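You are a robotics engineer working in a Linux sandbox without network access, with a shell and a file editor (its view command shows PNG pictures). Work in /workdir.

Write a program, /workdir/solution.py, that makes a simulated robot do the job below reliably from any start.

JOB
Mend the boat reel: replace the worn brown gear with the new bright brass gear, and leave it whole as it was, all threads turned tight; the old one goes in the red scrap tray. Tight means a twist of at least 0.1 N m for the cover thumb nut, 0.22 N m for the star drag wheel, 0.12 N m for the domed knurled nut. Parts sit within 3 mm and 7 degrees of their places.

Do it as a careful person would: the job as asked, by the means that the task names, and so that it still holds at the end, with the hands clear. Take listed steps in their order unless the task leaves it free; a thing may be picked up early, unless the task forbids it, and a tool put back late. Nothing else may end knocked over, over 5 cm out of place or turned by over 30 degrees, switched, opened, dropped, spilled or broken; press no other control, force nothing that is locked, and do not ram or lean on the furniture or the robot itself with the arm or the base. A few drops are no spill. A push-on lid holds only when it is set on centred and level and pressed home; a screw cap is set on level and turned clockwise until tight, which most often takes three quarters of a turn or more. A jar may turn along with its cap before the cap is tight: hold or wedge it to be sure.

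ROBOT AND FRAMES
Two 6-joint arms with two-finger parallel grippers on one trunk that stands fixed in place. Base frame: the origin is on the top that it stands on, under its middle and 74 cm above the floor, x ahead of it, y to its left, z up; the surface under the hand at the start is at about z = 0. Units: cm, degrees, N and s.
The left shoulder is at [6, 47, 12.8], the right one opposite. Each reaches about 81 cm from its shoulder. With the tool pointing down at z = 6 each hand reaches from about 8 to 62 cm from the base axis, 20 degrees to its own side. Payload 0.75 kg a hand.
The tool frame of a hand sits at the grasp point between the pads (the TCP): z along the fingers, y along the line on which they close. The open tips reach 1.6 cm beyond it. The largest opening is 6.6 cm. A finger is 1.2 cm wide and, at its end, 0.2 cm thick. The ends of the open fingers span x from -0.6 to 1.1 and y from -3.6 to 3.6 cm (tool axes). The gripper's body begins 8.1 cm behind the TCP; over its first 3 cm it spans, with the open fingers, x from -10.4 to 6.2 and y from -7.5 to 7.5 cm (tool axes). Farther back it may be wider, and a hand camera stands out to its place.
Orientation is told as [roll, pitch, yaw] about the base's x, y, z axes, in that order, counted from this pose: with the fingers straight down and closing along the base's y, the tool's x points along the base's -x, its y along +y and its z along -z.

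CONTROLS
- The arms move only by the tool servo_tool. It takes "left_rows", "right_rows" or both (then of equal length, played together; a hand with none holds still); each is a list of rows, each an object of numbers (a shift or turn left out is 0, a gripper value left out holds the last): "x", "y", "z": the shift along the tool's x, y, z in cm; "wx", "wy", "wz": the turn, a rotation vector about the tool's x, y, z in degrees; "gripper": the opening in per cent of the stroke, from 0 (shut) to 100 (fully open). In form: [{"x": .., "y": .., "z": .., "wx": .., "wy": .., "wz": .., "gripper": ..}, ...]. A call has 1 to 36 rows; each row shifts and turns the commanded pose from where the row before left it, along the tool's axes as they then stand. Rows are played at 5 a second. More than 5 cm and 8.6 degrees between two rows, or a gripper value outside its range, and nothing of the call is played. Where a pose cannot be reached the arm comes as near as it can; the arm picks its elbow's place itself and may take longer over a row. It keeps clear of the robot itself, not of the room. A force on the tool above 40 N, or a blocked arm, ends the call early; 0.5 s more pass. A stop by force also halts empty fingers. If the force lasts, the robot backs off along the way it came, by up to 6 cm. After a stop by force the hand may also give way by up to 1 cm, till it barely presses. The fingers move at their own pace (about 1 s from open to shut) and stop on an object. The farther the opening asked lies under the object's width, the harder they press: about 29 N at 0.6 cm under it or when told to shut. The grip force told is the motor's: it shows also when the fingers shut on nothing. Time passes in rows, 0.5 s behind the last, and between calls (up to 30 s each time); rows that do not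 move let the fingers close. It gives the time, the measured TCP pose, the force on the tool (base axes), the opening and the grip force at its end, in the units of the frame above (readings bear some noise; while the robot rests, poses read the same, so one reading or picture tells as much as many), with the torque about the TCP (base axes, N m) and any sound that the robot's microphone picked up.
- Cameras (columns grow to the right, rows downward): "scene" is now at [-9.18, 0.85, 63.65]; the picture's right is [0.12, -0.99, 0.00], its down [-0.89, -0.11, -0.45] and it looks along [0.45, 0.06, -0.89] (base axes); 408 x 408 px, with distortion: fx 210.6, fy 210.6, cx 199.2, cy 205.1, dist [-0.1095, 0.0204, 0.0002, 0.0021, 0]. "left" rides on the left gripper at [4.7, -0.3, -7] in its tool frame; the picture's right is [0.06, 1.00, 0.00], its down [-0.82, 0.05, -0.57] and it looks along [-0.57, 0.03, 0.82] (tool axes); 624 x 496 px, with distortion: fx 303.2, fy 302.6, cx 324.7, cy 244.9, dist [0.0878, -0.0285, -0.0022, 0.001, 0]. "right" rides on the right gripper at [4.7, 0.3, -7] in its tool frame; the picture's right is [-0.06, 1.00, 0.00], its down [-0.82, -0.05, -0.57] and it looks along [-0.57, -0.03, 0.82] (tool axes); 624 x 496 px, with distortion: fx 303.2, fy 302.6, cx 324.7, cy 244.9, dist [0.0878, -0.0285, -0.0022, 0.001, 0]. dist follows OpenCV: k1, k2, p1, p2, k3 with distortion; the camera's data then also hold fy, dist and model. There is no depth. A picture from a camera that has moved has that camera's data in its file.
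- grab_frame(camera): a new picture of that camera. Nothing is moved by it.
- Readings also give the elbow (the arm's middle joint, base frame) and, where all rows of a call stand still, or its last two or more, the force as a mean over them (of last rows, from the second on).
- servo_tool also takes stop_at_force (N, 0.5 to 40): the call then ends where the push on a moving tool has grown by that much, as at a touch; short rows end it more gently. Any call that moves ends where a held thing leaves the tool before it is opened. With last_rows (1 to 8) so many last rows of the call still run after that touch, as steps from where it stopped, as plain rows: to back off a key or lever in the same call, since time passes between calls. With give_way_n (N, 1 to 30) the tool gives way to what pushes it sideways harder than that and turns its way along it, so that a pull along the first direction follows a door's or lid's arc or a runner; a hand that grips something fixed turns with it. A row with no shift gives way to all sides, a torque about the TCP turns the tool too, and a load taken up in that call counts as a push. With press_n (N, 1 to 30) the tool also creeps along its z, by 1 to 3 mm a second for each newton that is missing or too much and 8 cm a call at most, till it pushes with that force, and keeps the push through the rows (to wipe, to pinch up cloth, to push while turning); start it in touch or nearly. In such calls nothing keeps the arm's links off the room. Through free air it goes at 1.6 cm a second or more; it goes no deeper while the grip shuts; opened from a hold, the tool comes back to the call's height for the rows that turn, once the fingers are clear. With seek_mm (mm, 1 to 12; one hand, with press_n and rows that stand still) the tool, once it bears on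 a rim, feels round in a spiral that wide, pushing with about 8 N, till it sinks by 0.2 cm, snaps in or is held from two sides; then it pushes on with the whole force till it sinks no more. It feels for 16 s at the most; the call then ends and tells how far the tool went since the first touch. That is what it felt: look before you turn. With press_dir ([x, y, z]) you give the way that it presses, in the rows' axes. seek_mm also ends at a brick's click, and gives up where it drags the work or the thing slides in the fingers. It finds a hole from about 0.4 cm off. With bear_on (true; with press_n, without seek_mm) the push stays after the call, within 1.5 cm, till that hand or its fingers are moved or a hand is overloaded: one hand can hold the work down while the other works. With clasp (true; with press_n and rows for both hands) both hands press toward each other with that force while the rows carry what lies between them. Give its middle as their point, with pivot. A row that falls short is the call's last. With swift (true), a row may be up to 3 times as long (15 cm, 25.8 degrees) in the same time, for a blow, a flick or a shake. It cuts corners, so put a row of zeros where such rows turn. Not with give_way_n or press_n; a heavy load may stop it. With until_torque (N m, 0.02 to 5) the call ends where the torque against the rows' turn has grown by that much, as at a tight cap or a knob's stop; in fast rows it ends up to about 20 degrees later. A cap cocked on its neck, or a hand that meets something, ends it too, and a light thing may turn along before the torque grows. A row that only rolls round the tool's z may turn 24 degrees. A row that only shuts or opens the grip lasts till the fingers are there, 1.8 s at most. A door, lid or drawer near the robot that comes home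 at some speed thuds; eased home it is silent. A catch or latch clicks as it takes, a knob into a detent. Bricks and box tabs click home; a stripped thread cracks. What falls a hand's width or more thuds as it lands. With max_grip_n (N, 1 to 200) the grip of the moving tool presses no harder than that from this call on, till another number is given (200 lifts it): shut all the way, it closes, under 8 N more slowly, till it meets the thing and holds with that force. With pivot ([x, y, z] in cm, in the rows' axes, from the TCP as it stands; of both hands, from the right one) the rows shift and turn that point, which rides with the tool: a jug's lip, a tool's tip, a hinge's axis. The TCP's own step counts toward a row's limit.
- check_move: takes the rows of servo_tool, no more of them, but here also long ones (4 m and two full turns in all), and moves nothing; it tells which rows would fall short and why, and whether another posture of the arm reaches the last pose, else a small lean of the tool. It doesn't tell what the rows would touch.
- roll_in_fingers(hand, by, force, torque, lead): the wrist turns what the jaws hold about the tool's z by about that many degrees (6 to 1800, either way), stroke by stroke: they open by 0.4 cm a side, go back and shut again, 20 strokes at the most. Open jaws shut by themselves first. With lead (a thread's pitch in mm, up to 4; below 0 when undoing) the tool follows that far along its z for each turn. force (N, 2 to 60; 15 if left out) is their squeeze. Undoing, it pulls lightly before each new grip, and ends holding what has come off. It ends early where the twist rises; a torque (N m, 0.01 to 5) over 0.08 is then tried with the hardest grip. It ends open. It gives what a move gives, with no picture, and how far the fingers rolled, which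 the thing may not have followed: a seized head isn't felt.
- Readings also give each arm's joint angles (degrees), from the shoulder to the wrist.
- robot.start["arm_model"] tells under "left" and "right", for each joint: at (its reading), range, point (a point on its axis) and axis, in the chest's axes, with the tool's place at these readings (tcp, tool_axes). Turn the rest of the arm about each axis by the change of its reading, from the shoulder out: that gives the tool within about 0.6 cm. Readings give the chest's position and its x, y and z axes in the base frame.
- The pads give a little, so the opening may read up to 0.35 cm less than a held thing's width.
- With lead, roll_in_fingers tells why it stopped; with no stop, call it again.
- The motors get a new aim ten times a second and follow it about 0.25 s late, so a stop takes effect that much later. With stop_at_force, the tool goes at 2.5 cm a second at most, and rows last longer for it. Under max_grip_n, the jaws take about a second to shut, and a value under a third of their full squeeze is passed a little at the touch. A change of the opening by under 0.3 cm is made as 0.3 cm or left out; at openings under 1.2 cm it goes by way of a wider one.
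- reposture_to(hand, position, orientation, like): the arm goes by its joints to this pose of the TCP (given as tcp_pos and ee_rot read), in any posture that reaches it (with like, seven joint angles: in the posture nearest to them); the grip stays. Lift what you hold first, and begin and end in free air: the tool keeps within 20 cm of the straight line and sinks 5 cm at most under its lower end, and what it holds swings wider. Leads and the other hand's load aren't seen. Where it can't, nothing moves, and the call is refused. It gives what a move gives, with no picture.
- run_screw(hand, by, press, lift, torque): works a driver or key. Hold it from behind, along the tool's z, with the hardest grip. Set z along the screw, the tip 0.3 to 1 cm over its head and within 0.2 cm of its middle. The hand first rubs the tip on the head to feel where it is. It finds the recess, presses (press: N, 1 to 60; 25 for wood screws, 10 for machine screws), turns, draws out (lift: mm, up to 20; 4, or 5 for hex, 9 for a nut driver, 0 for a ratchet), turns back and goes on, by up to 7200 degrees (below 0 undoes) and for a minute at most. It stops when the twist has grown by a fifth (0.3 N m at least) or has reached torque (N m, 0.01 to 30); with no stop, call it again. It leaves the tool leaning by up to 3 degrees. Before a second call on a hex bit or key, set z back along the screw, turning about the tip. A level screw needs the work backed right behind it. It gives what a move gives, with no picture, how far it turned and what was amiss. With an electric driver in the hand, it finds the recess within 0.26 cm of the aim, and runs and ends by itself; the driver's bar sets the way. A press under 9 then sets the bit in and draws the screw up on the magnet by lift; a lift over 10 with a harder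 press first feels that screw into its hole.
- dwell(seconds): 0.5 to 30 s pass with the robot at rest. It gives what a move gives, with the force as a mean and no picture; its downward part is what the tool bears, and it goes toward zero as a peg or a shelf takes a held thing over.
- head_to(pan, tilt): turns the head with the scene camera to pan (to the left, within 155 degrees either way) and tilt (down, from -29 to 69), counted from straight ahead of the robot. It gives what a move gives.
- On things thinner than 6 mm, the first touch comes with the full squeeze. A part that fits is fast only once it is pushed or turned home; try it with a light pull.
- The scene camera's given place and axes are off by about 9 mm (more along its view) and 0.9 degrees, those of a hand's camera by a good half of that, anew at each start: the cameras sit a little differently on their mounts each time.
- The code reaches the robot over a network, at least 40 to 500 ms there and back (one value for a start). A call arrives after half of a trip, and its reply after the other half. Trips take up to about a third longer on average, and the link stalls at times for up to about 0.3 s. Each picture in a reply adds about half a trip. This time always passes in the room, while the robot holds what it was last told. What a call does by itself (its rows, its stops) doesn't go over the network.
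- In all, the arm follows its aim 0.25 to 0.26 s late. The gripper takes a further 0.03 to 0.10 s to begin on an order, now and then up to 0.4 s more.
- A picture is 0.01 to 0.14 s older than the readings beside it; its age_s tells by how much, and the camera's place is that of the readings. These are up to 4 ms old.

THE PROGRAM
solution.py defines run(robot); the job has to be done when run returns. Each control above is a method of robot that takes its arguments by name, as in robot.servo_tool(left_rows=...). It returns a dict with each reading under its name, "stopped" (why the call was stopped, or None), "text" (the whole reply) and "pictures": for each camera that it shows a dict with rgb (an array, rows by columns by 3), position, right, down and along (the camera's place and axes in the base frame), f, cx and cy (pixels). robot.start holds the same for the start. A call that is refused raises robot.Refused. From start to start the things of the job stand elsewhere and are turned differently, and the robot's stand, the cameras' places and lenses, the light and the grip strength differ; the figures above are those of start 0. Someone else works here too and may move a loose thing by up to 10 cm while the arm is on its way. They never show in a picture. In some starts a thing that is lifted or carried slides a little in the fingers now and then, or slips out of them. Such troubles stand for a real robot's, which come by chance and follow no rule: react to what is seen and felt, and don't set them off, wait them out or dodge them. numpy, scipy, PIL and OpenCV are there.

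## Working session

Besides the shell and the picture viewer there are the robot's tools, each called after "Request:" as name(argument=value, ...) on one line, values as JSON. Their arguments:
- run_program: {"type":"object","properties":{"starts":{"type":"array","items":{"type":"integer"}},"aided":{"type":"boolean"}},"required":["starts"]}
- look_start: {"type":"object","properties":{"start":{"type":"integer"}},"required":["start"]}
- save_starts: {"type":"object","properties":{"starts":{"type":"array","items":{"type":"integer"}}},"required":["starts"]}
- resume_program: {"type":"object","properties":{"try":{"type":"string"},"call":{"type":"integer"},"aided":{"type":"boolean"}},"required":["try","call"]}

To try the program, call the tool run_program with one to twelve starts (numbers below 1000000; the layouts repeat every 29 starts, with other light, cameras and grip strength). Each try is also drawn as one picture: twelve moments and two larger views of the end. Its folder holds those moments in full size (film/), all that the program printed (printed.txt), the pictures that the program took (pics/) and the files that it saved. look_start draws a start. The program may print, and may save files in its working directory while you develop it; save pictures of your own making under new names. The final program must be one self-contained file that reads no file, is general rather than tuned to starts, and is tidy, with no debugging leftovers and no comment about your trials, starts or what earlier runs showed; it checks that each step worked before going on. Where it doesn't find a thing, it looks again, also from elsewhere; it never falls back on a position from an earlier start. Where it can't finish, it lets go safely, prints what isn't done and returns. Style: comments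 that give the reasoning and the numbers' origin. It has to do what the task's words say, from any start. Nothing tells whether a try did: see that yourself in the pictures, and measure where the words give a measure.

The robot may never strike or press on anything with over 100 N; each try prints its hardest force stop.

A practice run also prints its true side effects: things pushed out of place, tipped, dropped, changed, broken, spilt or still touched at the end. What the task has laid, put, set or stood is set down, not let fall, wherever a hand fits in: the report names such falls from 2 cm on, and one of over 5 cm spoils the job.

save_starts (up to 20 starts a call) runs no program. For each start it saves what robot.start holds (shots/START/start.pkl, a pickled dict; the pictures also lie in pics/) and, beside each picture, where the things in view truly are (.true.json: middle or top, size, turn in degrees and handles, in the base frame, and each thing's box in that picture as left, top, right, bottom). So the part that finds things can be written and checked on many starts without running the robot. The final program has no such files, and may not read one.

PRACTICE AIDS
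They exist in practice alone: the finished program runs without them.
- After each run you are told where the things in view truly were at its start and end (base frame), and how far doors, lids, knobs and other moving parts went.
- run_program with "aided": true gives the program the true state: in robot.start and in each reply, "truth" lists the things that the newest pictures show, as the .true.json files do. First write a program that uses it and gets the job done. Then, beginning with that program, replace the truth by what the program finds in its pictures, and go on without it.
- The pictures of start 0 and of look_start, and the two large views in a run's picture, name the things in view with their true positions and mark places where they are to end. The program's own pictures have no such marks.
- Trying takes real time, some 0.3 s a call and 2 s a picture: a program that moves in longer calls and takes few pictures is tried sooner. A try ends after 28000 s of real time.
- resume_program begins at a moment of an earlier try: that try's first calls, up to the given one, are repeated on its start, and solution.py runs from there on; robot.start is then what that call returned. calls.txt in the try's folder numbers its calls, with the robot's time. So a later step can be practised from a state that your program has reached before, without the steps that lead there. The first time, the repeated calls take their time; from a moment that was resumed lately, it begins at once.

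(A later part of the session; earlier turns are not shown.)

```bash
cd /workdir && cat src/a_geom.py src/d_models.py src/e_eye.py src/f_bench.py
```

```text
import cv2
import numpy as np
from scipy.optimize import least_squares
from scipy.spatial.transform import Rotation

# ----------------------------------------------------------------------------
# Poses: 4 x 4 matrices, lengths in cm
# ----------------------------------------------------------------------------

FINGERS_DOWN = np.diag([-1.0, 1.0, -1.0])


def unit(v):
    return v / (np.linalg.norm(v, axis=-1, keepdims=True) + 1e-12)


def rot(vector):
    return cv2.Rodrigues(np.asarray(vector, float))[0]


def rotvec(matrix):
    return Rotation.from_matrix(matrix[:3, :3]).as_rotvec()


def pose(place=(0, 0, 0), axes=np.eye(3)):
    m = np.eye(4)
    m[:3, :3], m[:3, 3] = axes, place
    return m


def inv(m):
    return pose(-m[:3, :3].T @ m[:3, 3], m[:3, :3].T)


def apply(m, points):
    return np.asarray(points, float) @ m[:3, :3].T + m[:3, 3]


def from_six(six):
    return pose(six[:3], rot(six[3:]))


def to_six(m):
    return np.r_[m[:3, 3], rotvec(m)]


def upright(place=(0, 0, 0), yaw=0.0):
    return pose(place, rot([0, 0, np.radians(yaw)]))


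def hand_down(place, yaw=0.0):
    return upright(place, yaw) @ pose(axes=FINGERS_DOWN)


def raised(m, by):
    return pose((0, 0, by)) @ m


def backed(m, by):
    return m @ pose((0, 0, -by))


def yaw_of(m):
    """Heading of the y axis, which an upright part and a downward hand share."""
    return np.degrees(np.arctan2(-m[0, 1], m[1, 1]))


def lean_of(m):
    return np.degrees(np.arccos(np.clip(m[2, 2], -1, 1)))


def wrap(angle, period=360.0):
    return (angle + period / 2) % period - period / 2


def nearest_rotation(matrix):
    u, _, vt = np.linalg.svd(matrix)
    return u @ vt


# ----------------------------------------------------------------------------
# The reel and its parts. All sizes were measured in close-up pictures.
# The reel's frame lies on the bench under the shaft, with y toward the studs;
# a part's frame lies at its foot, on the axis of its hole.
# ----------------------------------------------------------------------------

STUDS = [(2.1, 4.13), (-2.1, 4.13)]
SPOOL = (0, 2.51)
SHAFT_TOP, STUD_TOP = 15.6, 11.5
PITCH = 0.1     # of all the threads


def drum(stuff, z0, z1, radius, top=None, at=(0, 0), edges="bts", corners=32, **options):
    return Solid(stuff, z0, z1, circle(radius, at, corners), circle(top or radius, at, corners), edges, **options)


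def ring(z, radius, at=(0, 0)):
    """The rim of a hole or washer."""
    return drum("ring", z - 0.01, z, radius, at=at, edges="T", corners=int(8 + 16 * radius))


def cover_plan(inset):
    points = np.vstack([circle(2.37 - inset, corners=96)] + [circle(0.78 - inset, at) for at in STUDS])
    hull = cv2.convexHull(points.astype(np.float32))[:, 0].astype(float)
    hull = np.vstack([hull, hull[:1]])
    way = np.r_[0, np.cumsum(np.linalg.norm(np.diff(hull, axis=0), axis=1))]
    marks = np.arange(80) * way[-1] / 80
    return np.c_[np.interp(marks, way, hull[:, 0]), np.interp(marks, way, hull[:, 1])]


FRAME = [Solid("cream", 0, 1.15, box(-6.22, 9.29, -4.34, 9.36), edges="bt", per_side=20),
         Solid("cream", 1.15, 8.2, box(5.5, 8.41, 0.92, 4.1), edges="ts", per_side=6, per_upright=6),
         drum("steel", 1.15, 7.94, 4.85, at=SPOOL, edges="", corners=16),
         drum("maroon", 7.94, 8.4, 4.94, at=SPOOL, edges="bt", corners=96),
         drum("brass", 8.4, 13.9, 0.5, edges="ts", corners=20, per_upright=12),
         drum("steel", 13.9, 15.3, 0.31, edges="s", corners=20, per_upright=5)]
FRAME += [drum("steel", 10.7, 11.4, 0.25, at=at, edges="s", corners=12) for at in STUDS]

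DOME = [drum("brass", -0.05, 1.25, 1.02, per_upright=5), drum("brass", 1.25, 1.5, 1.02, 0.6, edges="ts")]
NUT = [drum("steel", 0.27, 1.37, 1.01, edges="bTs"), ring(1.37, 0.29)]
SLEEVE = [drum("white", 0, 2.4, 0.9, edges="bTs", per_upright=6), ring(2.4, 0.54)]
HANDLE = [Solid("steel", 0.3, 0.48, box(-0.6, 0.6, -5.82, 5.82), edges="bt", per_side=24),
          drum("steel", 0, 0.57, 0.91, edges="bT"), ring(0.57, 0.33)]
HANDLE += [drum("black", *sizes, at=(0, y), edges=edges, corners=20) for y in (5.13, -5.13)
           for sizes, edges in (((1.06, 2.86, 0.77, 1.04), "bts"), ((2.86, 3.3, 1.04, 0.86), "ts"))]
STAR = [Solid("brass", 0.11, 0.86, np.array([[0.7, -0.58], [2.91, -0.29], [2.91, 0.29], [0.7, 0.58]]),
              edges="bt", per_side=6).moved(upright(yaw=72 * k - 90)) for k in range(5)]
STAR += [drum("brass", 0, 1.04, 1.15, edges="bT"), ring(1.04, 0.67)]
COVER = [Solid("maroon", 0, 2.0, cover_plan(0), per_side=2), Solid("maroon", 2.0, 2.2, cover_plan(0.25), edges="t"),
         drum("steel", 2.2, 2.92, 1.43, edges="T"), ring(2.92, 0.97)] + [ring(2.2, 0.32, at) for at in STUDS]
WORN_GEAR = [drum("brown", 0, 0.97, 1.8, edges="bt", corners=48), ring(0.99, 1.5),
             drum("hub", 0.97, 1.44, 1.02, edges="T"), ring(1.44, 0.54)]
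NEW_GEAR = [drum("teeth", 0, 1.0, 1.84, edges="T", corners=36), drum("hub", 1.0, 1.48, 0.99, edges="T"), ring(1.48, 0.57)]


class Part:
    """A loose part: its shape, its seat on the reel, and how it is held.

    `grips` are poses of the hand in the part's frame, `width` is what the jaws read on it,
    `period` the turn after which it looks the same (0 if it is round). A threaded part has
    a `thread` length, and has to be turned `tight` (N m)."""

    def __init__(self, name, solids, seat, grips, width, period=0, thread=0.0, tight=0.0):
        self.name, self.solids, self.seat, self.width = name, solids, pose(seat), width
        self.period, self.thread, self.tight = period, thread, tight
        self.keyed = period >= 180      # it has to go back turned as it was
        self.grips = [upright(yaw=yaw) @ grip for yaw in np.arange(0, 360, period or 15) for grip in grips]
        self.opening = min(STROKE, 1.15 * width + 0.9)
        self.pin_top = STUD_TOP if solids in (NUT, COVER) else SHAFT_TOP
        self.points = np.vstack([points for solid in solids for points in (solid.corners, solid.samples[:, :3])])
        self.middle = (self.points.min(0) + self.points.max(0)) / 2
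        self.radius = np.linalg.norm((self.points - self.middle)[:, :2], axis=1).max()
        self.turns, self.undone = 360 * thread / PITCH, 0.0     # degrees from the seat: to the thread's end, and now
        self.is_at("reel", self.seat)

    def is_at(self, where, m):
        """Its pose is kept in the frame of the "reel" or the "hand"; in the base frame when it
        is on the "bench", and when it is "lost" (then it tells where it was last)."""
        self.where, self.pose = where, m


def reel_parts():
    """From the top down. The fingertips reach 1.6 cm beyond the TCP: each grip leaves them
    just clear of the part below. The star is taken in two valleys, which are off its middle."""
    def at(*place, yaw=0):
        return [hand_down(place, yaw)]
    return [Part("domed nut", DOME, (0, 0, 14.5), at(0, 0, 1.9), 1.96, thread=0.6, tight=0.12),
            Part("handle", HANDLE, (0, 0, 13.9), at(0, -0.2, 1.6, yaw=-90), 1.72, 180),
            Part("star drag wheel", STAR, (0, 0, 12.7), at(0, 0.5, 1.6, yaw=-90), 3.05, 72, 0.4, 0.22),
            Part("spacer sleeve", SLEEVE, (0, 0, 10.3), at(0, 0, 3.0), 1.68),
            Part("far thumb nut", NUT, (*STUDS[0], 10.6), at(0, 0, 1.85), 1.85, thread=0.6, tight=0.1),
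            Part("near thumb nut", NUT, (*STUDS[1], 10.6), at(0, 0, 1.85), 1.85, thread=0.6, tight=0.1),
            Part("cover", COVER, (0, 0, 8.4), at(0, 0.6, 2.3, yaw=-90) + at(0, 1.25, 2.3, yaw=90), 4.96, 360),
            Part("worn gear", WORN_GEAR, (0, 0, 8.8), at(0, 0, 1.8), 3.7),
            Part("new gear", NEW_GEAR, (0, 0, 8.8), at(0, 0, 1.8), 3.7)]


class Hand(Arm):
    """An arm with its camera."""

    def __init__(self, robot, side):
        super().__init__(robot, side)
        self.mount = None       # the camera's pose on the hand
        self.reel = None        # the reel's pose, as this arm's readings have it
        self.sightings = []

    def look(self):
        view = View(self.robot.grab_frame(camera=self.side)["pictures"][self.side])
        if self.mount is None:
            self.mount = inv(self.pose) @ view.place
        view.place = self.pose @ self.mount
        view.screens = placed(finger_solids(self.width), inv(self.mount))
        return view

    def holds(self, part):
        return abs(self.width - part.width) < 0.4

    def reach_down(self, part, goal, *tolerances):
        """Lower the open fingers round the part; they may meet the ground just short of the goal."""
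        if not self.creep(goal, 0.4):
            short = -apply(inv(goal), self.pose[:3, 3])[2]
            if short > 0.45:
                raise Trouble(f"the fingers do not get down round the {part.name}")
            goal = backed(goal, short)
        self.settle(goal, *tolerances)

    def close_on(self, part):
        self.relax()
        for _ in range(3):      # a call ends early when the part shifts into the grip
            if not self.play([self.aim] * 3, 0):
                break
        if not self.holds(part):
            raise Trouble(f"the fingers did not get hold of the {part.name}")

    def calibrate_camera(self):
        views, openings = [], []
        for opening in (1.6, 3.2, 4.8, STROKE):
            self.grip(opening)
            views.append(self.look())
            openings.append(self.width)
        self.mount, quality = find_mount(views, openings, self.mount)
        return quality

    def calibrate_joints(self, reel):
        """Joint offsets (and the reel's place) that explain all sightings of the level reel."""
        def misses(x):
            parts = [x[:6] / np.radians(1.5)]
            for joints, m, firmness in self.sightings:
                miss = to_six(inv(upright([x[6], x[7], 0], x[8])) @ self.forward(joints + x[:6]) @ self.mount @ m)
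                # What offsets cannot explain (play, sag) comes to 0.7 mm and 0.15 degrees.
                spread = np.linalg.inv(firmness) + np.diag(np.r_[[0.07] * 3, np.radians([0.15] * 3)] ** 2)
                parts.append(np.linalg.solve(np.linalg.cholesky(spread), miss))
            return np.concatenate(parts)
        x = least_squares(misses, np.r_[self.offsets, reel[:2, 3], yaw_of(reel)], loss="soft_l1", f_scale=2).x
        self.offsets = x[:6]
        return upright([x[6], x[7], 0], x[8])


# ----------------------------------------------------------------------------
# The bench: what lies where, and where there is room
# ----------------------------------------------------------------------------

CELL = 0.5
CELLS = np.stack(np.meshgrid(np.arange(-12, 52, CELL), np.arange(-52, 52, CELL), [0.0], indexing="ij"), -1)[:, :, 0]


def cell_of(points):
    index = np.round((np.asarray(points)[..., :2] - CELLS[0, 0, :2]) / CELL).astype(int)
    return tuple(np.clip(index, 0, np.array(CELLS.shape[:2]) - 1).T)


def spacing(points, place):
    return np.linalg.norm((np.asarray(points) - place)[..., :2], axis=-1)


def disc(radius):
    return cv2.getStructuringElement(cv2.MORPH_ELLIPSE, (2 * int(radius / CELL) + 1,) * 2)


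class Overview:
    """A map of the bench from one picture of the scene camera."""

    def __init__(self, view):
        self.view = view
        pixels = view.where(CELLS)
        red, yellow, light = (cv2.GaussianBlur(lookup(image, pixels), (0, 0), 0.6)
                              for image in (view.redness, view.yellowness, view.rgb[..., 1]))
        # The bench is the least red third of what lies in front of the robot.
        near = (spacing(CELLS, (15, 0, 0)) < 25) & (light > 0.6 * np.median(light))
        bench = near & (red < np.percentile(red[near], 35))
        light = light / np.median(light[bench])
        self.bare = ((np.abs(red - np.median(red[bench])) < 0.028) & (np.abs(yellow - np.median(yellow[bench])) < 0.04)
                     & (light > 0.55) & view.shows(pixels))
        # The leaflets and the other reel's board are white; what lies on them is not ours.
        white = ~self.bare & (red < 0.08) & (yellow < 0.13) & (light > 0.7)
        white = cv2.morphologyEx(white.astype(np.uint8), cv2.MORPH_OPEN, disc(0.5))
        self.foreign = cv2.morphologyEx(cv2.morphologyEx(white, cv2.MORPH_CLOSE, disc(5)), cv2.MORPH_OPEN, disc(4)) > 0

    def red_patches(self, height):
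        """Middle and sides of every sizeable red patch, taken to lie at that height."""
        red = self.view.tinted("red", self.view.where(CELLS + [0, 0, height])).astype(np.uint8)
        red = cv2.morphologyEx(red, cv2.MORPH_CLOSE, disc(1))
        for contour in cv2.findContours(red, cv2.RETR_EXTERNAL, cv2.CHAIN_APPROX_NONE)[0]:
            (y, x), sides, _ = cv2.minAreaRect(contour)
            if min(sides) * CELL > 4:
                yield CELLS[0, 0] + [x * CELL, y * CELL, 0], np.sort(sides) * CELL, cv2.contourArea(contour) * CELL ** 2

    def reel(self, solids):
        """The reel's pose: its outline is tried at every heading on every red patch."""
        view, tries = self.view, []
        for middle, _, _ in self.red_patches(8.4):
            for yaw in range(0, 360, 15):
                guess = upright(middle, yaw) @ pose((-SPOOL[0], -SPOOL[1], 0))
                tries.append(slide_level(view, guess, solids, (*SPOOL, 8.4), 3))
        guesses = [inv(view.place) @ guess for guess, _ in sorted(tries, key=lambda t: -t[1])[:4]]
        fits = [Fit(view, m, solids, [], m, np.array([2, 2, 0.5, 0.5, 0.5, 10])) for m in guesses]
        best = max(fits, key=lambda fit: fit.quality, default=None)
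        if best and best.quality > 0.55:
            m = view.place @ best.m
            return upright(m[:3, 3] * [1, 1, 0], yaw_of(m))
        return None

    def tray(self):
        """The middle of the scrap tray's floor: a full red rectangle of 10 by 12 cm."""
        for middle, sides, area in self.red_patches(1.5):
            if np.abs(sides - [10, 12]).max() < 1.6 and area > 0.87 * sides.prod():
                return middle + [0, 0, 0.4]
        return None


def slide_level(view, guess, solids, middle, radius):
    """Like slide, for a pose in the base frame that keeps its height and attitude; radius in cm."""
    m = inv(view.place) @ guess
    found, score = slide(view, m, solids, view.screens, 2 + radius * view.focal[0] / max(apply(m, middle)[2], 1))
    eye, before = view.place[:3, 3], apply(guess, middle)
    ray = apply(view.place @ found, middle) - eye
    return pose(eye + ray * (before[2] - eye[2]) / min(ray[2], -1e-3) - before) @ guess, score


def resting(part, place, attitude):
    """The part's pose when it lies in that attitude with its middle over the place."""
    middle = apply(attitude, part.middle)
    return pose(np.subtract(place, [middle[0], middle[1], apply(attitude, part.points)[:, 2].min()])) @ attitude


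def locate(view, part, radius):
    """The best fit to a loose part near its last pose.

    One view hardly shows its height, but the colour round it does: the yellow board is 8 mm
    thick, the red tray's floor 4 mm. On the board's edge it may lean."""
    def fit(guess, within, *doubt):
        m = inv(view.place) @ slide_level(view, guess, part.solids, part.middle, within)[0]
        return Fit(view, m, part.solids, view.screens, m, np.array(doubt), (7, 5, 4, 3, 2, 2))
    rough = slide_level(view, part.pose, part.solids, part.middle, radius)[0]
    around = np.c_[circle(part.radius + 0.6, apply(rough, part.middle)[:2]), np.full(32, 0.4)]
    yellow, red = (view.share(stuff, around) for stuff in ("brass", "red"))
    level = upright([*rough[:2, 3], 0], yaw_of(rough))
    flat = fit(raised(level, 0.8 * (yellow > 0.5) + 0.4 * (red > 0.5)), 1, 1, 1, 0.2, 1, 1, 15)
    if flat.quality > 0.6 and not 0.1 < yellow < 0.9:
        return flat
    tilts = [pose((0, 0, 0.55), rot(0.3 * np.r_[axis, 0])) for axis in circle(1, corners=6)]
    leaning = [fit(guess, 1, 1, 1, 0.4, 10, 10, 15) for guess in [rough] + [level @ tilt for tilt in tilts]]
    return max([flat] + leaning, key=lambda f: f.quality + 0.08 * (f is flat))


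def sightings_of(part, view, attitudes, allowed):
    """Poses at which the view seems to show the part, the likeliest first; `allowed` marks cells."""
    tiles = CELLS[::6, ::6][cv2.dilate(allowed.astype(np.uint8), disc(2))[::6, ::6] > 0] + [0, 0, 0.4]
    tiles = tiles[view.sees(tiles, 10)]
    if not len(tiles):
        return []
    busy = cv2.dilate(np.max(view.edge_maps(), 0), np.ones((25, 25)))
    tiles = tiles[lookup(busy, view.where(tiles)[None] + BORDER)[0] > 0.5]
    tries = [slide_level(view, resting(part, tile, attitude), part.solids, part.middle, 2)
             for tile in tiles for attitude in attitudes]
    found = []
    for guess, score in sorted(tries, key=lambda t: -t[1]):
        m, middle = inv(view.place) @ guess, apply(guess, part.middle)
        if score > 0.3 and allowed[cell_of(middle)] and view.sees(middle[None])[0]:
            tint = Outline(view, m, part.solids, view.screens).tint(m)
            if tint > 0.6:
                fit = Fit(view, m, part.solids, view.screens, m, np.array([0.5, 0.5, 0.5, 8, 8, 8]), (4, 3, 2))
                found.append(((score + fit.quality) / 2 * tint, guess))
        if len(found) == 40:
            break
    return sorted(found, key=lambda t: -t[0])
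```

```bash
cd /workdir && cat src/c_vision.py dev/hooks.py dev/main.py mk.sh dev/r2.py dev/lg.py dev/sum.py
```

```text
# ----------------------------------------------------------------------------
# Seeing: outlines of simple solids are fitted to the edges in a picture
# ----------------------------------------------------------------------------

# Limits of redness and yellowness (see View), wide enough for the cameras' colour casts.
NEUTRAL = (-0.08, 0.08, -0.1, 0.15)
TINTS = {"brass": (-0.02, 0.24, 0.18, 1), "brown": (0.02, 0.24, 0.08, 0.34), "maroon": (0.08, 1, -0.2, 0.15),
         "red": (0.2, 1, -0.2, 0.16), "steel": NEUTRAL, "white": NEUTRAL, "black": NEUTRAL,
         "bench": (-0.2, 0.05, -0.1, 0.17)}
TINTS["teeth"] = TINTS["brass"]
TOOTH = 0.314   # from one tooth of the new gear to the next (module 1)
BORDER = 70     # pixels; the farthest that an outline is slid


def circle(radius, middle=(0, 0), corners=32):
    angles = np.arange(corners) * 2 * np.pi / corners
    return np.c_[np.cos(angles), np.sin(angles)] * radius / np.cos(np.pi / corners) ** 0.5 + middle


def box(x0, x1, y0, y1):
    return np.array([[x0, y0], [x1, y0], [x1, y1], [x0, y1]], float)


class Solid:
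    """A convex body between two level outlines, with sample points along its edges.

    `edges` names those worth looking for: b(ottom), t(op), s(ides). Small letters count
    where the edge is part of the silhouette, capitals also where it is a crease."""

    def __init__(self, stuff, z0, z1, low, high=None, edges="bts", per_side=1, per_upright=3):
        count = len(low)
        a = np.c_[low, np.full(count, z0)]
        b = np.c_[low if high is None else high, np.full(count, z1)]
        next_a, next_b = np.roll(a, -1, 0), np.roll(b, -1, 0)
        sides, up = unit(np.cross(next_a - a + next_b - b, b - a)), np.tile([0, 0, 1.0], (count, 1))
        self.stuff, self.corners = stuff, np.vstack([a, b])
        self.normals = np.vstack([sides, [0, 0, 1], [0, 0, -1]])
        self.reach = np.r_[(sides * a).sum(1), z1, -z0]
        rows = [np.zeros((0, 13))]     # point, direction, the two faces' normals, crease flag
        for key, p, q, one, other, n in (("b", a, next_a, sides, -up, per_side),
                                         ("t", b, next_b, sides, up, per_side),
                                         ("s", a, b, sides, np.roll(sides, 1, 0), per_upright)):
            if key in edges.lower():
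                rows += [np.c_[p + t * (q - p), unit(q - p), one, other, np.full(count, key.upper() in edges)]
                         for t in (np.arange(n) + 0.5) / n]
        self.samples = np.vstack(rows)

    def moved(self, m):
        new = object.__new__(Solid)
        new.stuff, new.corners, new.normals = self.stuff, apply(m, self.corners), self.normals @ m[:3, :3].T
        new.reach = self.reach + new.normals @ m[:3, 3]
        turned = (self.samples[:, :12].reshape(-1, 3) @ m[:3, :3].T).reshape(-1, 12)
        new.samples = np.c_[turned[:, :3] + m[:3, 3], turned[:, 3:], self.samples[:, 12]]
        return new

    def entry(self, eye, rays, shrink=0.0):
        """How far along each ray the body begins (infinite for a miss)."""
        slope = rays @ self.normals.T
        at = (self.reach - shrink - self.normals @ eye) / np.where(np.abs(slope) < 1e-9, 1e-9, slope)
        enter, leave = np.where(slope < 0, at, -1e9).max(1), np.where(slope >= 0, at, 1e9).min(1)
        return np.where((enter < leave) & (leave > 0), enter, np.inf)


def placed(solids, m):
    return [solid.moved(m) for solid in solids]


class View:
    """One picture, with its lens and the channels in which edges are sought."""

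    def __init__(self, picture):
        self.focal = np.array([picture["f"], picture.get("fy", picture["f"])])
        self.centre = np.array([picture["cx"], picture["cy"]])
        self.bend = np.array(picture.get("dist", np.zeros(5)), float)
        self.place = pose(picture["position"], nearest_rotation(
            np.c_[picture["right"], picture["down"], picture["along"]]))
        self.screens = []
        self.rgb = cv2.GaussianBlur(np.asarray(picture["rgb"], np.float32), (0, 0), 0.7)
        self.size = np.array(self.rgb.shape[1::-1])
        r, g, b = self.rgb.transpose(2, 0, 1)
        # These two ratios ignore shadows; only the green bench has a negative redness.
        self.redness, self.yellowness = (r - g) / (r + g + 20), (g - b) / (g + b + 20)
        # Scaled so that a slope of 1 a pixel stands clear of the grain in every channel.
        self.channels = np.dstack([2.5 * np.sqrt(g + 10), 0.6 * (r - g), 0.25 * (g - b), 200 * self.redness])
        self.maps = None

    def pixel(self, points):
        depth = np.maximum(points[..., 2], 0.3)
        x, y = np.clip(points[..., 0] / depth, -1.5, 1.5), np.clip(points[..., 1] / depth, -1.3, 1.3)
        (k1, k2, p1, p2, _), r2 = self.bend, x * x + y * y
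        gain = 1 + r2 * (k1 + k2 * r2)
        return self.centre + self.focal * np.stack([x * gain + 2 * p1 * x * y + p2 * (r2 + 2 * x * x),
                                                    y * gain + p1 * (r2 + 2 * y * y) + 2 * p2 * x * y], -1)

    def ray(self, pixels):
        pixels = np.array(pixels, float)
        rays = np.concatenate([(pixels - self.centre) / self.focal, np.ones_like(pixels[..., :1])], -1)
        for _ in range(12):
            rays[..., :2] += (pixels - self.pixel(rays)) / self.focal
        return rays

    def shows(self, pixels, margin=4):
        return ((pixels > margin) & (pixels < self.size - 1 - margin)).all(-1)

    def where(self, points):
        """The pixels of points in the base frame."""
        return self.pixel(apply(inv(self.place), points))

    def sees(self, points, margin=4):
        points = apply(inv(self.place), points)
        hidden = [screen.entry(np.zeros(3), points, -0.1) < 1 for screen in self.screens]
        return self.shows(self.pixel(points), margin) & (points[:, 2] > 1) & ~np.any(hidden, 0)

    def tinted(self, stuff, pixels):
        red, yellow = (lookup(image, pixels.reshape(-1, 1, 2)) for image in (self.redness, self.yellowness))
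        r0, r1, y0, y1 = TINTS[stuff]
        return ((r0 < red) & (red < r1) & (y0 < yellow) & (yellow < y1)).reshape(pixels.shape[:-1])

    def share(self, stuff, points):
        """Which share of these points, as far as they are seen, has that colour."""
        points = points[self.sees(points)]
        return float(self.tinted(stuff, self.where(points)).mean()) if len(points) else np.nan

    def slopes(self, pixels, normals, radius):
        """The channels' slopes across each edge point, at every half pixel within the radius."""
        steps = np.arange(-radius - 1.5, radius + 1.51, 0.5)
        across = pixels[:, None] + steps[:, None] * normals[:, None]
        along = (normals[:, ::-1] * [1, -1])[:, None]
        values = sum(lookup(self.channels, across + k * along) for k in (-1, 0, 1)) / 3
        return steps[2:-2], (values[:, 4:] - values[:, :-4]) / 2

    def ripple(self, pixels, normals, steps, teeth):
        """At the same steps: how strongly the picture swings along the edge, once a tooth."""
        across = pixels[:, None] + steps[:, None] * normals[:, None]
        wave = sum(np.exp(2j * np.pi * t) * np.cos(np.pi * t / 2) ** 2 * lookup(self.channels, across + t * teeth[:, None])
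                   for t in np.arange(-5, 6) / 6)
        return np.linalg.norm(wave[..., :3], axis=2) / 2

    def edge_maps(self):
        """For eight directions, and then for any: is there such an edge within two pixels?"""
        if self.maps is None:
            dy, dx = np.gradient(cv2.GaussianBlur(self.channels, (0, 0), 1.0), axis=(0, 1))
            weight = np.float32([1, 1, 1, 0.3])
            xx, xy, yy = (dx * dx) @ weight, (dx * dy) @ weight, (dy * dy) @ weight
            edges = []
            for angle in np.arange(8) * np.pi / 8:
                c, s = float(np.cos(angle)), float(np.sin(angle))
                along = np.abs(c * c * xx + 2 * c * s * xy + s * s * yy)
                edges.append(np.sqrt(np.abs(xx + yy - along)) - 2 * np.sqrt(along))
            self.maps = [np.pad(cv2.GaussianBlur(cv2.dilate(np.clip(edge / 1.5, 0, 1), np.ones((3, 3))), (0, 0), 1.5), BORDER)
                         for edge in edges + [np.sqrt(xx + yy) - 0.5]]
        return self.maps


def lookup(image, pixels):
    pixels = pixels.astype(np.float32)
    return cv2.remap(image, pixels[..., 0], pixels[..., 1], cv2.INTER_LINEAR, borderMode=cv2.BORDER_REPLICATE)


def best_peak(steps, strength, merit):
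    """Place (to a fraction of a pixel) and height of each row's best local maximum."""
    peaks = np.zeros_like(strength)
    peaks[:, 1:-1] = (strength[:, 1:-1] >= strength[:, :-2]) & (strength[:, 1:-1] > strength[:, 2:])
    best, rows = np.clip((peaks * merit).argmax(1), 1, len(steps) - 2), np.arange(len(strength))
    a, b, c = (strength[rows, best + k] for k in (-1, 0, 1))
    return steps[best] + 0.25 * np.clip((a - c) / (a - 2 * b + c - 1e-6), -1, 1), b * peaks[rows, best]


class Outline:
    """The edge points of some solids that a camera can see; m takes them to its frame.

    `screens` are other solids, in the camera's frame, that may hide them."""

    def __init__(self, view, m, solids, screens):
        self.view = view
        table = np.vstack([solid.samples for solid in solids])
        stuff = np.concatenate([np.full(len(solid.samples), solid.stuff) for solid in solids])
        eye, seen = inv(m)[:3, 3], apply(m, table[:, :3])
        rays = table[:, :3] - eye
        one, other = (table[:, 6:9] * rays).sum(1) < 0, (table[:, 9:12] * rays).sum(1) < 0
        rim = one != other
        use = np.flatnonzero((rim | one & (table[:, 12] > 0)) & view.shows(view.pixel(seen)) & (seen[:, 2] > 1))
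        rays = rays[use]
        out = unit(np.cross(rays, table[use, 3:6]))
        out *= np.sign((out * (table[use, 6:9] + table[use, 9:12])).sum(1))[:, None]
        bodies = list(solids) + placed(screens, inv(m))
        # An edge with the same stuff just beyond it (2.5 pixels out) does not show.
        beside = rays + out * np.linalg.norm(rays, axis=1)[:, None] * 2.5 / view.focal[0]
        hits = np.array([body.entry(eye, beside) for body in bodies])
        backdrop = np.where(np.isfinite(hits.min(0)), np.array([b.stuff for b in bodies])[hits.argmin(0)], "")
        keep = np.min([body.entry(eye, rays, 0.02) for body in bodies], 0) > 1
        keep &= ~rim[use] | (backdrop != stuff[use])
        self.index = use[keep]
        self.points, self.stuff = table[self.index, :3], stuff[self.index]
        self.along = unit(np.cross(rays[keep], out[keep]))

    def drawn(self, m):
        """Pixels and outward normals."""
        pixels = self.view.pixel(apply(m, self.points))
        along = unit(self.view.pixel(apply(m, self.points + 0.01 * self.along)) - pixels)
        return pixels, along[:, ::-1] * [1, -1]

    def teeth(self, m):
        """Which points lie on teeth big enough to show, and a tooth's step in the picture."""
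        step = self.view.pixel(apply(m, self.points + TOOTH * self.along)) - self.view.pixel(apply(m, self.points))
        shown = (self.stuff == "teeth") & (np.linalg.norm(step, axis=1) > 4.5)
        return shown, step[shown]

    def tint(self, m):
        """The share of the outline that has the right colour just inside it."""
        pixels, normals = self.drawn(m)
        right = [self.view.tinted(stuff, (pixels - 2.5 * normals)[self.stuff == stuff])
                 for stuff in set(self.stuff) & set(TINTS)]
        return float(np.concatenate(right).mean()) if right else 0.0

    def matches(self, m, radius):
        """The nearest clear edge to each point, its normal and a weight."""
        pixels, normals = self.drawn(m)
        steps, slopes = self.view.slopes(pixels, normals, radius)
        # The cream stand differs from the bench by hue alone, and a shadow runs beside it.
        strength = np.where((self.stuff == "cream")[:, None], np.maximum(-slopes[..., 3], 0),
                            np.linalg.norm(slopes[..., :3], axis=2))
        shown, teeth = self.teeth(m)
        if shown.any():
            strength[shown] = self.view.ripple(pixels[shown], normals[shown], steps, teeth)
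        merit = np.minimum(strength, 6) * np.exp(-(steps / radius) ** 2)
        shift, height = best_peak(steps, strength, merit)
        return pixels + shift[:, None] * normals, normals, np.clip(height - 0.6, 0, 1)


def slide(view, m, solids, screens, radius):
    """Slide the outline over the picture; gives the pose that fits best and its score."""
    outline = Outline(view, m, solids, screens)
    pixels, normals = outline.drawn(m)
    if len(pixels) < 12:
        return m, 0.0
    radius = min(int(radius), BORDER)
    maps, corners, span = view.edge_maps(), np.round(pixels).astype(int) + BORDER - radius, 2 * radius + 1
    kinds = np.round(np.arctan2(normals[:, 0], -normals[:, 1]) * 8 / np.pi).astype(int) % 8
    kinds[outline.teeth(m)[0]] = 8
    score = sum(maps[k][y:y + span, x:x + span] for (x, y), k in zip(corners, kinds))
    y, x = np.unravel_index(score.argmax(), score.shape)
    before, after = unit(view.ray(pixels.mean(0) + np.array([[0, 0], [x - radius, y - radius]])))
    return pose(axes=rot(np.cross(before, after))) @ m, score.max() / (len(pixels) + 10)


class Fit:
    """Refines the pose m of some solids in the camera's frame, by robust least squares.

    `expected` is the pose known beforehand, `doubt` its spread along and about the solids'
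    own axes (cm, degrees). `quality` is the share of the outline that lies on an edge."""

    def __init__(self, view, m, solids, screens, expected, doubt, radii=(7, 5, 3, 2, 2)):
        prior = np.diag(np.r_[doubt[:3], np.radians(doubt[3:])] ** -2.0)
        self.m, self.quality, self.firmness = m, 0.0, prior
        for radius in radii:
            self.outline = outline = Outline(view, m, solids, screens)
            if len(outline.points) < 12:
                self.quality = 0.0
                return
            targets, normals, weight = outline.matches(m, radius)
            for _ in range(4):
                pixels = view.pixel(apply(m, outline.points))
                miss = ((pixels - targets) * normals).sum(1)
                jac = 1e4 * np.stack([((view.pixel(apply(m @ from_six(1e-4 * axis), outline.points)) - pixels)
                                       * normals).sum(1) for axis in np.eye(6)], 1)
                # Neighbouring points share their errors, so each counts a quarter.
                trust = 0.25 * weight / (1 + (miss / (0.35 * radius)) ** 2) ** 2
                self.firmness = jac.T @ (trust[:, None] * jac) + prior
                pull = jac.T @ (trust * miss) + prior @ to_six(inv(expected) @ m)
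                m = m @ from_six(-np.linalg.solve(self.firmness, pull))
            self.good = (weight > 0.3) & (np.abs(miss) < 1.2)
            self.m, self.quality = m, float(self.good.mean())


# The straight edges of a finger's silhouette, in the tool's frame with y counted from the
# jaw (triangulated from pictures at several openings): ends, and the stretch that is used.
FINGER_EDGES = [((1.94, 2.159, -3.25), (1.0, 0.126, 1.35), np.linspace(0.2, 0.94, 16)),
                ((0.945, -0.053, 1.35), (0.045, -0.053, 1.35), np.linspace(0.2, 0.8, 5)),
                ((0.045, -0.055, 1.35), (-1.98, 0.516, -4.25), np.linspace(0.05, 0.85, 20))]


def finger_solids(opening):
    """The fingers and their carriers, a little oversize, for what they hide."""
    solids = []
    for side in (1, -1):
        def cut(x0, x1, y0, y1):
            return box(x0, x1, *sorted([side * (opening / 2 + y0), side * (opening / 2 + y1)]))
        solids += [Solid("black", -4.25, 1.45, cut(-2.2, 2.2, 0.42, 2.7), cut(-0.05, 1.1, -0.12, 0.25), ""),
                   Solid("black", -6.3, -4.15, cut(-2.6, 3.1, 0.45, 4), cut(-2.2, 2.8, 0.45, 4), "")]
    return solids


def finger_outline(view, mount, opening):
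    """Points of both fingers' edges in the camera's frame, and their outward normals."""
    points = np.vstack([np.add(a, t[:, None] * np.subtract(b, a)) for a, b, t in FINGER_EDGES])
    along = np.vstack([np.tile(unit(np.subtract(b, a)), (len(t), 1)) for a, b, t in FINGER_EDGES])
    points, mirror = points + [0, opening / 2, 0], np.array([1, -1, 1])
    points, along = np.vstack([points * mirror, points]), np.vstack([along * mirror, -along])
    seen = apply(inv(mount), points)
    along = unit(view.pixel(apply(inv(mount), points + 0.01 * along)) - view.pixel(seen))
    return seen, along[:, ::-1] * [1, -1]


def find_mount(views, openings, mount):
    """The camera's true pose on the hand, from the black fingers at several openings."""
    ticks = np.arange(-1.8, 1.81, 0.2)     # over three times the stated error of the mount
    grid = np.stack(np.meshgrid(ticks, ticks, ticks), -1).reshape(-1, 3)
    for shifts, gap in ((grid, 9), (grid / 5, 3)):
        score = 0
        for view, opening in zip(views, openings):
            points, normals = finger_outline(view, mount, opening)
            pixels = view.pixel(points - (shifts @ mount[:3, :3])[:, None])
            light = np.log(cv2.GaussianBlur(view.rgb.max(2), (0, 0), gap / 2.5) + 20)
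            score += (lookup(light, pixels + gap * normals) - lookup(light, pixels - gap * normals)).sum(1)
        mount = pose(shifts[score.argmax()]) @ mount
    for radius in (8, 4, 3):
        found = []
        for view, opening in zip(views, openings):
            points, normals = finger_outline(view, mount, opening)
            pixels = view.pixel(points)
            steps, slopes = view.slopes(pixels, normals, radius)
            rise = slopes[..., 0] * lookup(view.channels[..., 0], pixels[:, None] + steps[:, None] * normals[:, None])
            shift, height = best_peak(steps, rise, rise)
            found.append((pixels + shift[:, None] * normals, normals, (height > 15) & view.shows(pixels, 6)))

        def misses(x):     # the camera's pose, then the error of each opening (0.5 mm or so)
            parts = [((view.pixel(finger_outline(view, mount @ from_six(x[:6]), opening + slack)[0]) - targets)
                      * normals).sum(1)[usable]
                     for view, opening, slack, (targets, normals, usable) in zip(views, openings, x[6:], found)]
            return np.concatenate(parts + [np.repeat(x[6:], 40) * 4])

        best = least_squares(misses, np.zeros(6 + len(views)), loss="cauchy", f_scale=radius / 5)
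        mount = mount @ from_six(best.x[:6])
    return mount, float(np.mean(np.abs(best.fun) < 1))


import pickle, time
np.set_printoptions(precision=2,suppress=True,linewidth=200)
LOG=None; NPIC=[0]; NCALL=[0]
def log(*a):
    global LOG
    if LOG is None: LOG=open('log.txt','w')
    print(f'[{NCALL[0]}]',*a,file=LOG); LOG.flush()
def d6(M): return np.r_[M[:3,3],np.degrees(rotvec(M))]
def err6(a,G): return np.r_[a.pose[:3,3]-G[:3,3],np.degrees(rotvec(a.pose@inv(G)))]
def extra(r): return ' | '.join(l for l in r['text'].split('\n') if not l.startswith(('left_','right_','time','chest','head','left joints','right joints','taken','stops so far')))
class Spy:
    def __init__(s,r): s.r=r; s.start=r.start; s.Refused=r.Refused; s.truth=r.start.get('truth'); s.pic=None
    def __getattr__(s,n):
        def f(**k):
            r=getattr(s.r,n)(**k); NCALL[0]+=1
            if n=='grab_frame': s.truth=r.get('truth'); s.pic=r['pictures'][k['camera']]
            e=extra(r)
            if e: log('   >>',n,{a:b for a,b in k.items() if 'rows' not in a},e)
            return r
        return f
_look=Hand.look
def look(s):
    v=_look(s); p=s.robot.pic; v.name=f'p{NCALL[0]:04d}'; v.raw=p['rgb']
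    d={k:x for k,x in p.items() if k!='rgb'}; d.update(truth=s.robot.truth,side=s.side,joints=s.joints,offsets=s.offsets,mount=s.mount,place=v.place,width=s.width,tool=s.pose,reel=getattr(s,'reel',None))
    pickle.dump(d,open(v.name+'.pkl','wb')); cv2.imwrite(v.name+'.png',p['rgb'][:,:,::-1])
    return v
Hand.look=look
def tr(a,*names): return [(t['name'][:9],t['centre'],t['yaw'],t['tilt']) for t in a.robot.truth or [] if 'centre' in t and any(n in t['name'] for n in names)]
def sh(a,tag):
    m=inv(a.reel)@a.pose if getattr(a,'reel',None) is not None else a.pose
    log(tag,'t',a.reply['time'],m[:3,3],'tilt',np.degrees(m[:2,2]),'yaw %.1f'%yaw_of(m),'F',a.read('wrist_force'),'Tz',a.read('wrist_torque')[2],'w',a.width,a.read('gripper_force'))
REC=[]
_play=Arm.play
def play(s,path,opening=None,**k):
    q0=s.joints.copy(); a0=s.aim.copy(); r=_play(s,path,opening,**k)
    m,J=s.forward(s.joints,True); J=J.copy(); J[:3]/=100
    w=np.r_[s.read('wrist_force'),s.read('wrist_torque')]
    REC.append(dict(n=NCALL[0],side=s.side,t=s.reply['time'],q0=q0,a0=a0,path=np.array(path),q=s.joints.copy(),w=w,tau=J.T@w,J=J,m=m,stopped=r,k=k,opening=opening,width=s.width,tag=TAG[0]))
    return r
TAG=['']
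Arm.play=play
def dump(): pickle.dump(REC,open('rec.pkl','wb'))
import base64,zlib
def save_state(name,**objs):
    keep={}
    for k,o in objs.items(): keep[k]={a:b for a,b in o.__dict__.items() if a not in('robot','reply')} if hasattr(o,'__dict__') else o
    keep['n']=NCALL[0]; pickle.dump(keep,open(f'state_{name}.pkl','wb')); log('CHECKPOINT',name); dump()
def load_hand(robot,d):
    h=object.__new__(Hand); h.__dict__.update(d); h.robot=robot; h.reply=robot.start
    if 'senses' not in d:
        h.frame=pose(); h.senses=k=np.array([1,1,1,1,1,h.sign]); h.axes=h.axes*k[:,None]
        for n in('zero','joints','aim','pushed','offsets'): setattr(h,n,getattr(h,n)*k)
    return h
KEYS={'domed nut':'domed','handle':'twin','star drag wheel':'star','spacer sleeve':'sleeve','far thumb nut':'thumb','near thumb nut':'thumb','cover':'case','worn gear':'worn','new gear':'bright'}
def truth(job,part): return 'TRUE '+' '.join(f"{t['centre']} y{t['yaw']:.0f} t{t['tilt']}" for t in job.robot.truth or [] if 'centre' in t and KEYS[part.name] in t['name'])
PEEK=[False]
def peek(job,part):
    if not PEEK[0]: return ''
    return job.hand.look().name+' '+truth(job,part)
def TWISTS(part): return [1.5*part.tight]*2
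def save_job(job,k):
    H=[{a:b for a,b in h.__dict__.items() if a not in('robot','reply')} for h in job.hands]
    o=job.overview
    pickle.dump(dict(H=H,hand=job.hands.index(job.hand),parts=[(p.where,p.pose) for p in job.parts],undone=[p.undone for p in job.parts],reel=job.reel,tray=job.tray,err=job.scene_error,bare=o.bare,foreign=o.foreign,k=k,n=NCALL[0]),open(f'state_{k}.pkl','wb')); log('CHECKPOINT',k,'t',job.hand.reply['time']); dump()
def load_job(robot,S):
    job=Job(robot); job.hands=[load_hand(robot,h) for h in S['H']]; job.hand=job.hands[S['hand']]; NCALL[0]=S['n']
    for p,x,u in zip(job.parts,S['parts'],S.get('undone',[0]*9)): p.is_at(*x); p.undone=u
    job.reel,job.tray,job.scene_error=S['reel'],S['tray'],S['err']; job.overview=object.__new__(Overview); job.overview.bare,job.overview.foreign=S['bare'],S['foreign']; return job
LAST=99
def run(robot):
    robot=Spy(robot)
    if 'STATE_BYTES' in globals(): S=pickle.loads(STATE_BYTES); job=load_job(robot,S); k0=S['k']
    else: job=Job(robot); job.find_reel(); k0=0
    try:
        for k,(step,part) in list(enumerate(job.plan()))[k0:LAST]:
            save_job(job,k); log('STEP',step.__name__,part.name); job.do(step,part)
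        save_job(job,k+1); job.stand_aside(job.hand); log('DONE'); print('DONE')
    except Trouble as t: log('GAVE UP',t); print('GAVE UP',t)
    finally: dump()
#!/bin/bash
cd /workdir; cat src/[a-g]_*.py dev/hooks.py "$@" > solution.py; python3 -m py_compile solution.py
exec(open('/workdir/dev/lib.py').read())
R=pickle.load(open('/workdir/runs/'+sys.argv[1]+'/rec.pkl','rb'))
p=None
for r in R:
    if int(sys.argv[2])<=r['n']<=int(sys.argv[3]):
        if p is None: p=r['m'][:3,3].copy(); print('from',p)
        print(r['n'],len(r['path']),r['m'][:3,3]-p,'tilt',np.degrees(r['m'][:2,2]).round(1),'lead',(r['J']@(r['path'][-1]-r['q']))[:3]*100,'wr %.0f'%np.degrees(r['q'][5]),'F',r['w'][:3].round(),'P %.0f'%(r['tau'][2]/r['J'][2,2]),'w',r['width'],(r['stopped'] or '')[30:60])
import sys,re
d='/workdir/runs/'+sys.argv[1]; L=open(d+'/log.txt').read().split('\n')
for a in sys.argv[2:]:
    a,b=map(int,a.split('-')); print('--',sys.argv[1],a,b)
    for l in L:
        m=re.match(r'\[(\d+)\]',l)
        if m and a<=int(m[1])<=b: print(re.sub(r'\s+',' ',l).replace('; the commanded pose is now the measured one','').replace("{'until_torque': ","{").replace('the torque grew by the amount asked','torque').replace('servo_tool ','')[:200])
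import sys,glob,re,os
for d in sorted(sum([glob.glob('/workdir/runs/'+a+'_start*') for a in sys.argv[1:]],[]),key=lambda d:(d.split('_')[0],int(d.split('start')[-1]))):
    if not os.path.exists(d+'/log.txt'): print(d,'no log'); continue
    L=open(d+'/log.txt').read().split('\n')
    print('==',d.split('/')[-1],L[0].split()[2],L[-2][:100]); last=None; n=0; shown=0
    for l in L:
        if re.search('TROUBLE|heard|left the tool|out of reach|force on|was blocked',l):
            l=re.sub(r'\s+>> \w+ \{.*?\}','',l).replace('; the commanded pose is now the measured one','')
            k=re.sub(r'[\d.]+','',l)
            if k!=last and shown<9: print('  ',l[:130]); shown+=1
            last=k
```

```bash
cd /workdir && python3 dev/sum.py 032; python3 dev/lg.py 032_start3 170-250; python3 dev/r2.py 032_start3 225 246
```

```text
== 032_start2 right [1005] GAVE UP the near thumb nut is not where it was
   [181] TROUBLE the fingers do not get down round the star drag wheel
   [359] stopped in row 4 (right hand): the arm was blocked
   [374] TROUBLE the fingers do not get down round the star drag wheel
   [392] stopped in row 6 (right hand): the arm was blocked
   [763] TROUBLE the new gear is not where it was
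   [781] TROUBLE the new gear is nowhere to be seen
   [902] TROUBLE the near thumb nut is not where it was
   [986] TROUBLE the near thumb nut is nowhere to be seen
   [994] TROUBLE the near thumb nut is not where it was
== 032_start3 left [370] GAVE UP the star drag wheel is nowhere to be seen
   [243] heard: thud | stopped in row 6 (left hand): the held thing left the tool
   [243] TROUBLE the left arm was stopped on its way (stopped in row 6 (left hand): the held thing left the tool)
   [260] TROUBLE the star drag wheel is nowhere to be seen
== 032_start6 left [1320] DONE
   [989] TROUBLE the fingers do not get down round the star drag wheel
== 032_start9 left [1270] DONE
   [510] stopped in row 1 (left hand): the held thing left the tool
   [510] TROUBLE the worn gear does not come off
   [1036] TROUBLE the fingers do not get down round the star drag wheel
== 032_start10 left [1280] DONE
   [175] TROUBLE the fingers do not get down round the star drag wheel
   [192] stopped in row 6 (left hand): the force on the tool passed its limit at 40 N (the readings are from after the stop)
   [1045] TROUBLE the fingers do not get down round the star drag wheel
== 032_start12 right [1156] GAVE UP the star drag wheel is nowhere to be seen
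   [716] stopped in row 5 (right hand): the held thing left the tool
   [716] TROUBLE the right arm was stopped on its way (stopped in row 5 (right hand): the held thing left the tool)
   [1029] heard: thud | stopped in row 8 (right hand): the held thing left the tool
   [1029] TROUBLE the right arm was stopped on its way (stopped in row 8 (right hand): the held thing left the tool)
   [1046] TROUBLE the star drag wheel is nowhere to be seen
== 032_start14 right [708] GAVE UP the fingers do not get down round the new gear
   [203] TROUBLE the fingers do not get down round the star drag wheel
   [618] TROUBLE the fingers do not get down round the new gear
   [671] stopped in row 5 (right hand): the arm was blocked (hand on something outside)
   [679] TROUBLE the fingers do not get down round the new gear
== 032_start17 left [1311] DONE
   [220] TROUBLE the fingers do not get down round the star drag wheel
   [1008] stopped in row 1 (left hand): the held thing left the tool
   [1019] TROUBLE the fingers do not get down round the star drag wheel
== 032_start20 right [1339] DONE
   [836] stopped in row 1 (right hand): the force on the tool passed its limit at 40 N (the readings are from after the stop)
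   [841] TROUBLE the thread of the far thumb nut has not caught
   [1064] TROUBLE the fingers do not get down round the star drag wheel
== 032_start25 right [1352] DONE
   [918] TROUBLE the fingers do not get down round the star drag wheel
   [1219] TROUBLE the handle is not where it was
== 032_start27 right [1311] DONE
   [588] TROUBLE the worn gear is not where it was
   [1045] TROUBLE the fingers do not get down round the star drag wheel
== 032_start28 left [1354] DONE
   [509] stopped in row 1 (left hand): the held thing left the tool
   [509] TROUBLE the worn gear does not come off
   [991] TROUBLE the fingers do not get down round the star drag wheel
-- 032_start3 170 250
[180] turn star drag wheel 288 593 {} Tz -0.08 w 4.78 [-0.21 -0.11 1.37] 
[196] turn star drag wheel 287 880 {} Tz -0.03 w 4.79 [-0.13 0.01 1.69] 
[211] turn star drag wheel 288 1169 {} Tz -0.08 w 4.79 [-0.27 -0.11 1.33] 
[226] turn star drag wheel 288 1457 {} Tz 0.0 w 4.78 [-0.07 -0.08 1.78] 
[234] turn star drag wheel 23 1480 {} Tz -0.11 w 2.87 [-0.06 -0.42 2.01] 
[236] lift star drag wheel True 2.84 [-4.8 14.9 -6.8]
[242] lift star drag wheel True 2.82 [-4.8 14.1 -8. ]
[242] spot star drag wheel [10.5 20. 0. ] 1.299033651793592
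[243] >> {} heard: thud | stopped in row 6 (left hand): the held thing left the tool
[243] TROUBLE the left arm was stopped on its way (stopped in row 6 (left hand): the held thing left the tool)
[247] search star drag wheel p0247 [] TRUE [4.3, -31.7, 2.5] y-112 t90
[250] search star drag wheel p0250 [] TRUE [4.3, -31.7, 2.5] y-112 t90
from [22.18 -0.43 14.52]
225 1 [0. 0. 0.] tilt [ 1.7 -0. ] lead [-0.1   0.08 -0.06] wr -149 F [ 3. -9.  9.] P 15 w 4.78 
226 20 [-0.08 -0.08  0.  ] tilt [ 1.6 -0.4] lead [-0.02  0.17 -0.06] wr 139 F [  3. -12.  10.] P 18 w 4.78 
227 1 [-0.1  -0.09 -0.  ] tilt [ 1.6 -0.3] lead [-0.11 -0.16  0.26] wr 140 F [-4. 15. -5.] P -15 w 4.78 
228 1 [-0.19 -0.22  0.25] tilt [ 2.1 -0.5] lead [-0.07 -0.25  0.23] wr 140 F [-4. 16. -5.] P -17 w 4.74 
229 1 [-0.1  -0.53  0.24] tilt [ 2.3 -1.4] lead [-0.22 -0.01  0.08] wr 140 F [ 2. -5.  4.] P 7 w 4.74 
230 1 [-0.34 -0.36 -0.22] tilt [1.1 0.8] lead [-0.02 -0.19 -0.1 ] wr 139 F [-7. 19. -6.] P -20 w 4.74 
231 1 [-0.2  -0.41  0.19] tilt [1.5 0.9] lead [ 0.09 -0.12  0.67] wr 140 F [-4. 14. -7.] P -16 w 4.74 
232 1 [-0.14 -0.51  0.21] tilt [1.6 0.7] lead [-0.05  0.01  0.55] wr 140 F [ 3. -6.  2.] P 5 w 4.74 
233 3 [-0.2  -0.44  0.18] tilt [1.4 0.8] lead [ 0.01 -0.06  0.58] wr 140 F [-2.  3. -0.] P -2 w 2.87 
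234 4 [-0.08 -0.41  0.22] tilt [1.4 0.8] lead [-0.12 -0.09  0.54] wr 163 F [0. 2. 2.] P 0 w 2.87 
235 1 [-0.1  -0.42  0.57] tilt [1.4 0.9] lead [-0.01 -0.09  0.79] wr 163 F [-5. 14. -7.] P -16 w 2.84 
236 1 [-0.05 -0.47  1.07] tilt [1.5 0.7] lead [-0.05 -0.03  0.64] wr 163 F [-5. 15. -7.] P -16 w 2.84 
237 1 [-0.16 -0.42  1.55] tilt [1.1 0.8] lead [ 0.05 -0.07  0.66] wr 163 F [-5. 15. -8.] P -17 w 2.84 
238 1 [-0.18 -0.4   2.04] tilt [1.1 0.8] lead [ 0.08 -0.08  0.67] wr 163 F [-5. 14. -8.] P -16 w 2.82 
239 1 [-0.17 -0.37  2.26] tilt [1.1 0.9] lead [ 0.06 -0.13  0.95] wr 163 F [-3. 12. -8.] P -15 w 2.82 
240 1 [-0.08 -0.41  2.45] tilt [1.4 0.8] lead [-0.03 -0.11  0.96] wr 163 F [-4. 13. -7.] P -14 w 2.82 
241 1 [-0.06 -0.49  3.15] tilt [1.5 0.3] lead [-0.03  0.    0.76] wr 163 F [-5. 15. -8.] P -16 w 2.82 
242 1 [-0.04 -0.49  3.32] tilt [1.5 0.3] lead [-0.03  0.01  0.71] wr 163 F [-5. 14. -8.] P -16 w 2.82 
243 29 [-4.99  8.79  5.54] tilt [1.1 0.3] lead [-6.68  8.88 -8.2 ] wr 160 F [ 2. -1.  2.] P 3 w 0.0 the held thing left the tool; 
244 4 [-5.    8.8   5.67] tilt [1.2 0.3] lead [-0.06  0.01 -0.33] wr 160 F [ 2. -7.  7.] P 11 w 0.0 
245 1 [-5.03  8.76  5.65] tilt [1.4 0.3] lead [-0.03  0.05 -0.31] wr 160 F [0. 1. 0.] P 1 w 6.6 
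246 11 [-4.76  9.14  5.22] tilt [1.  0.7] lead [-0.1   0.22  0.7 ] wr -3 F [  2. -10.   1.] P 8 w 6.6 
```

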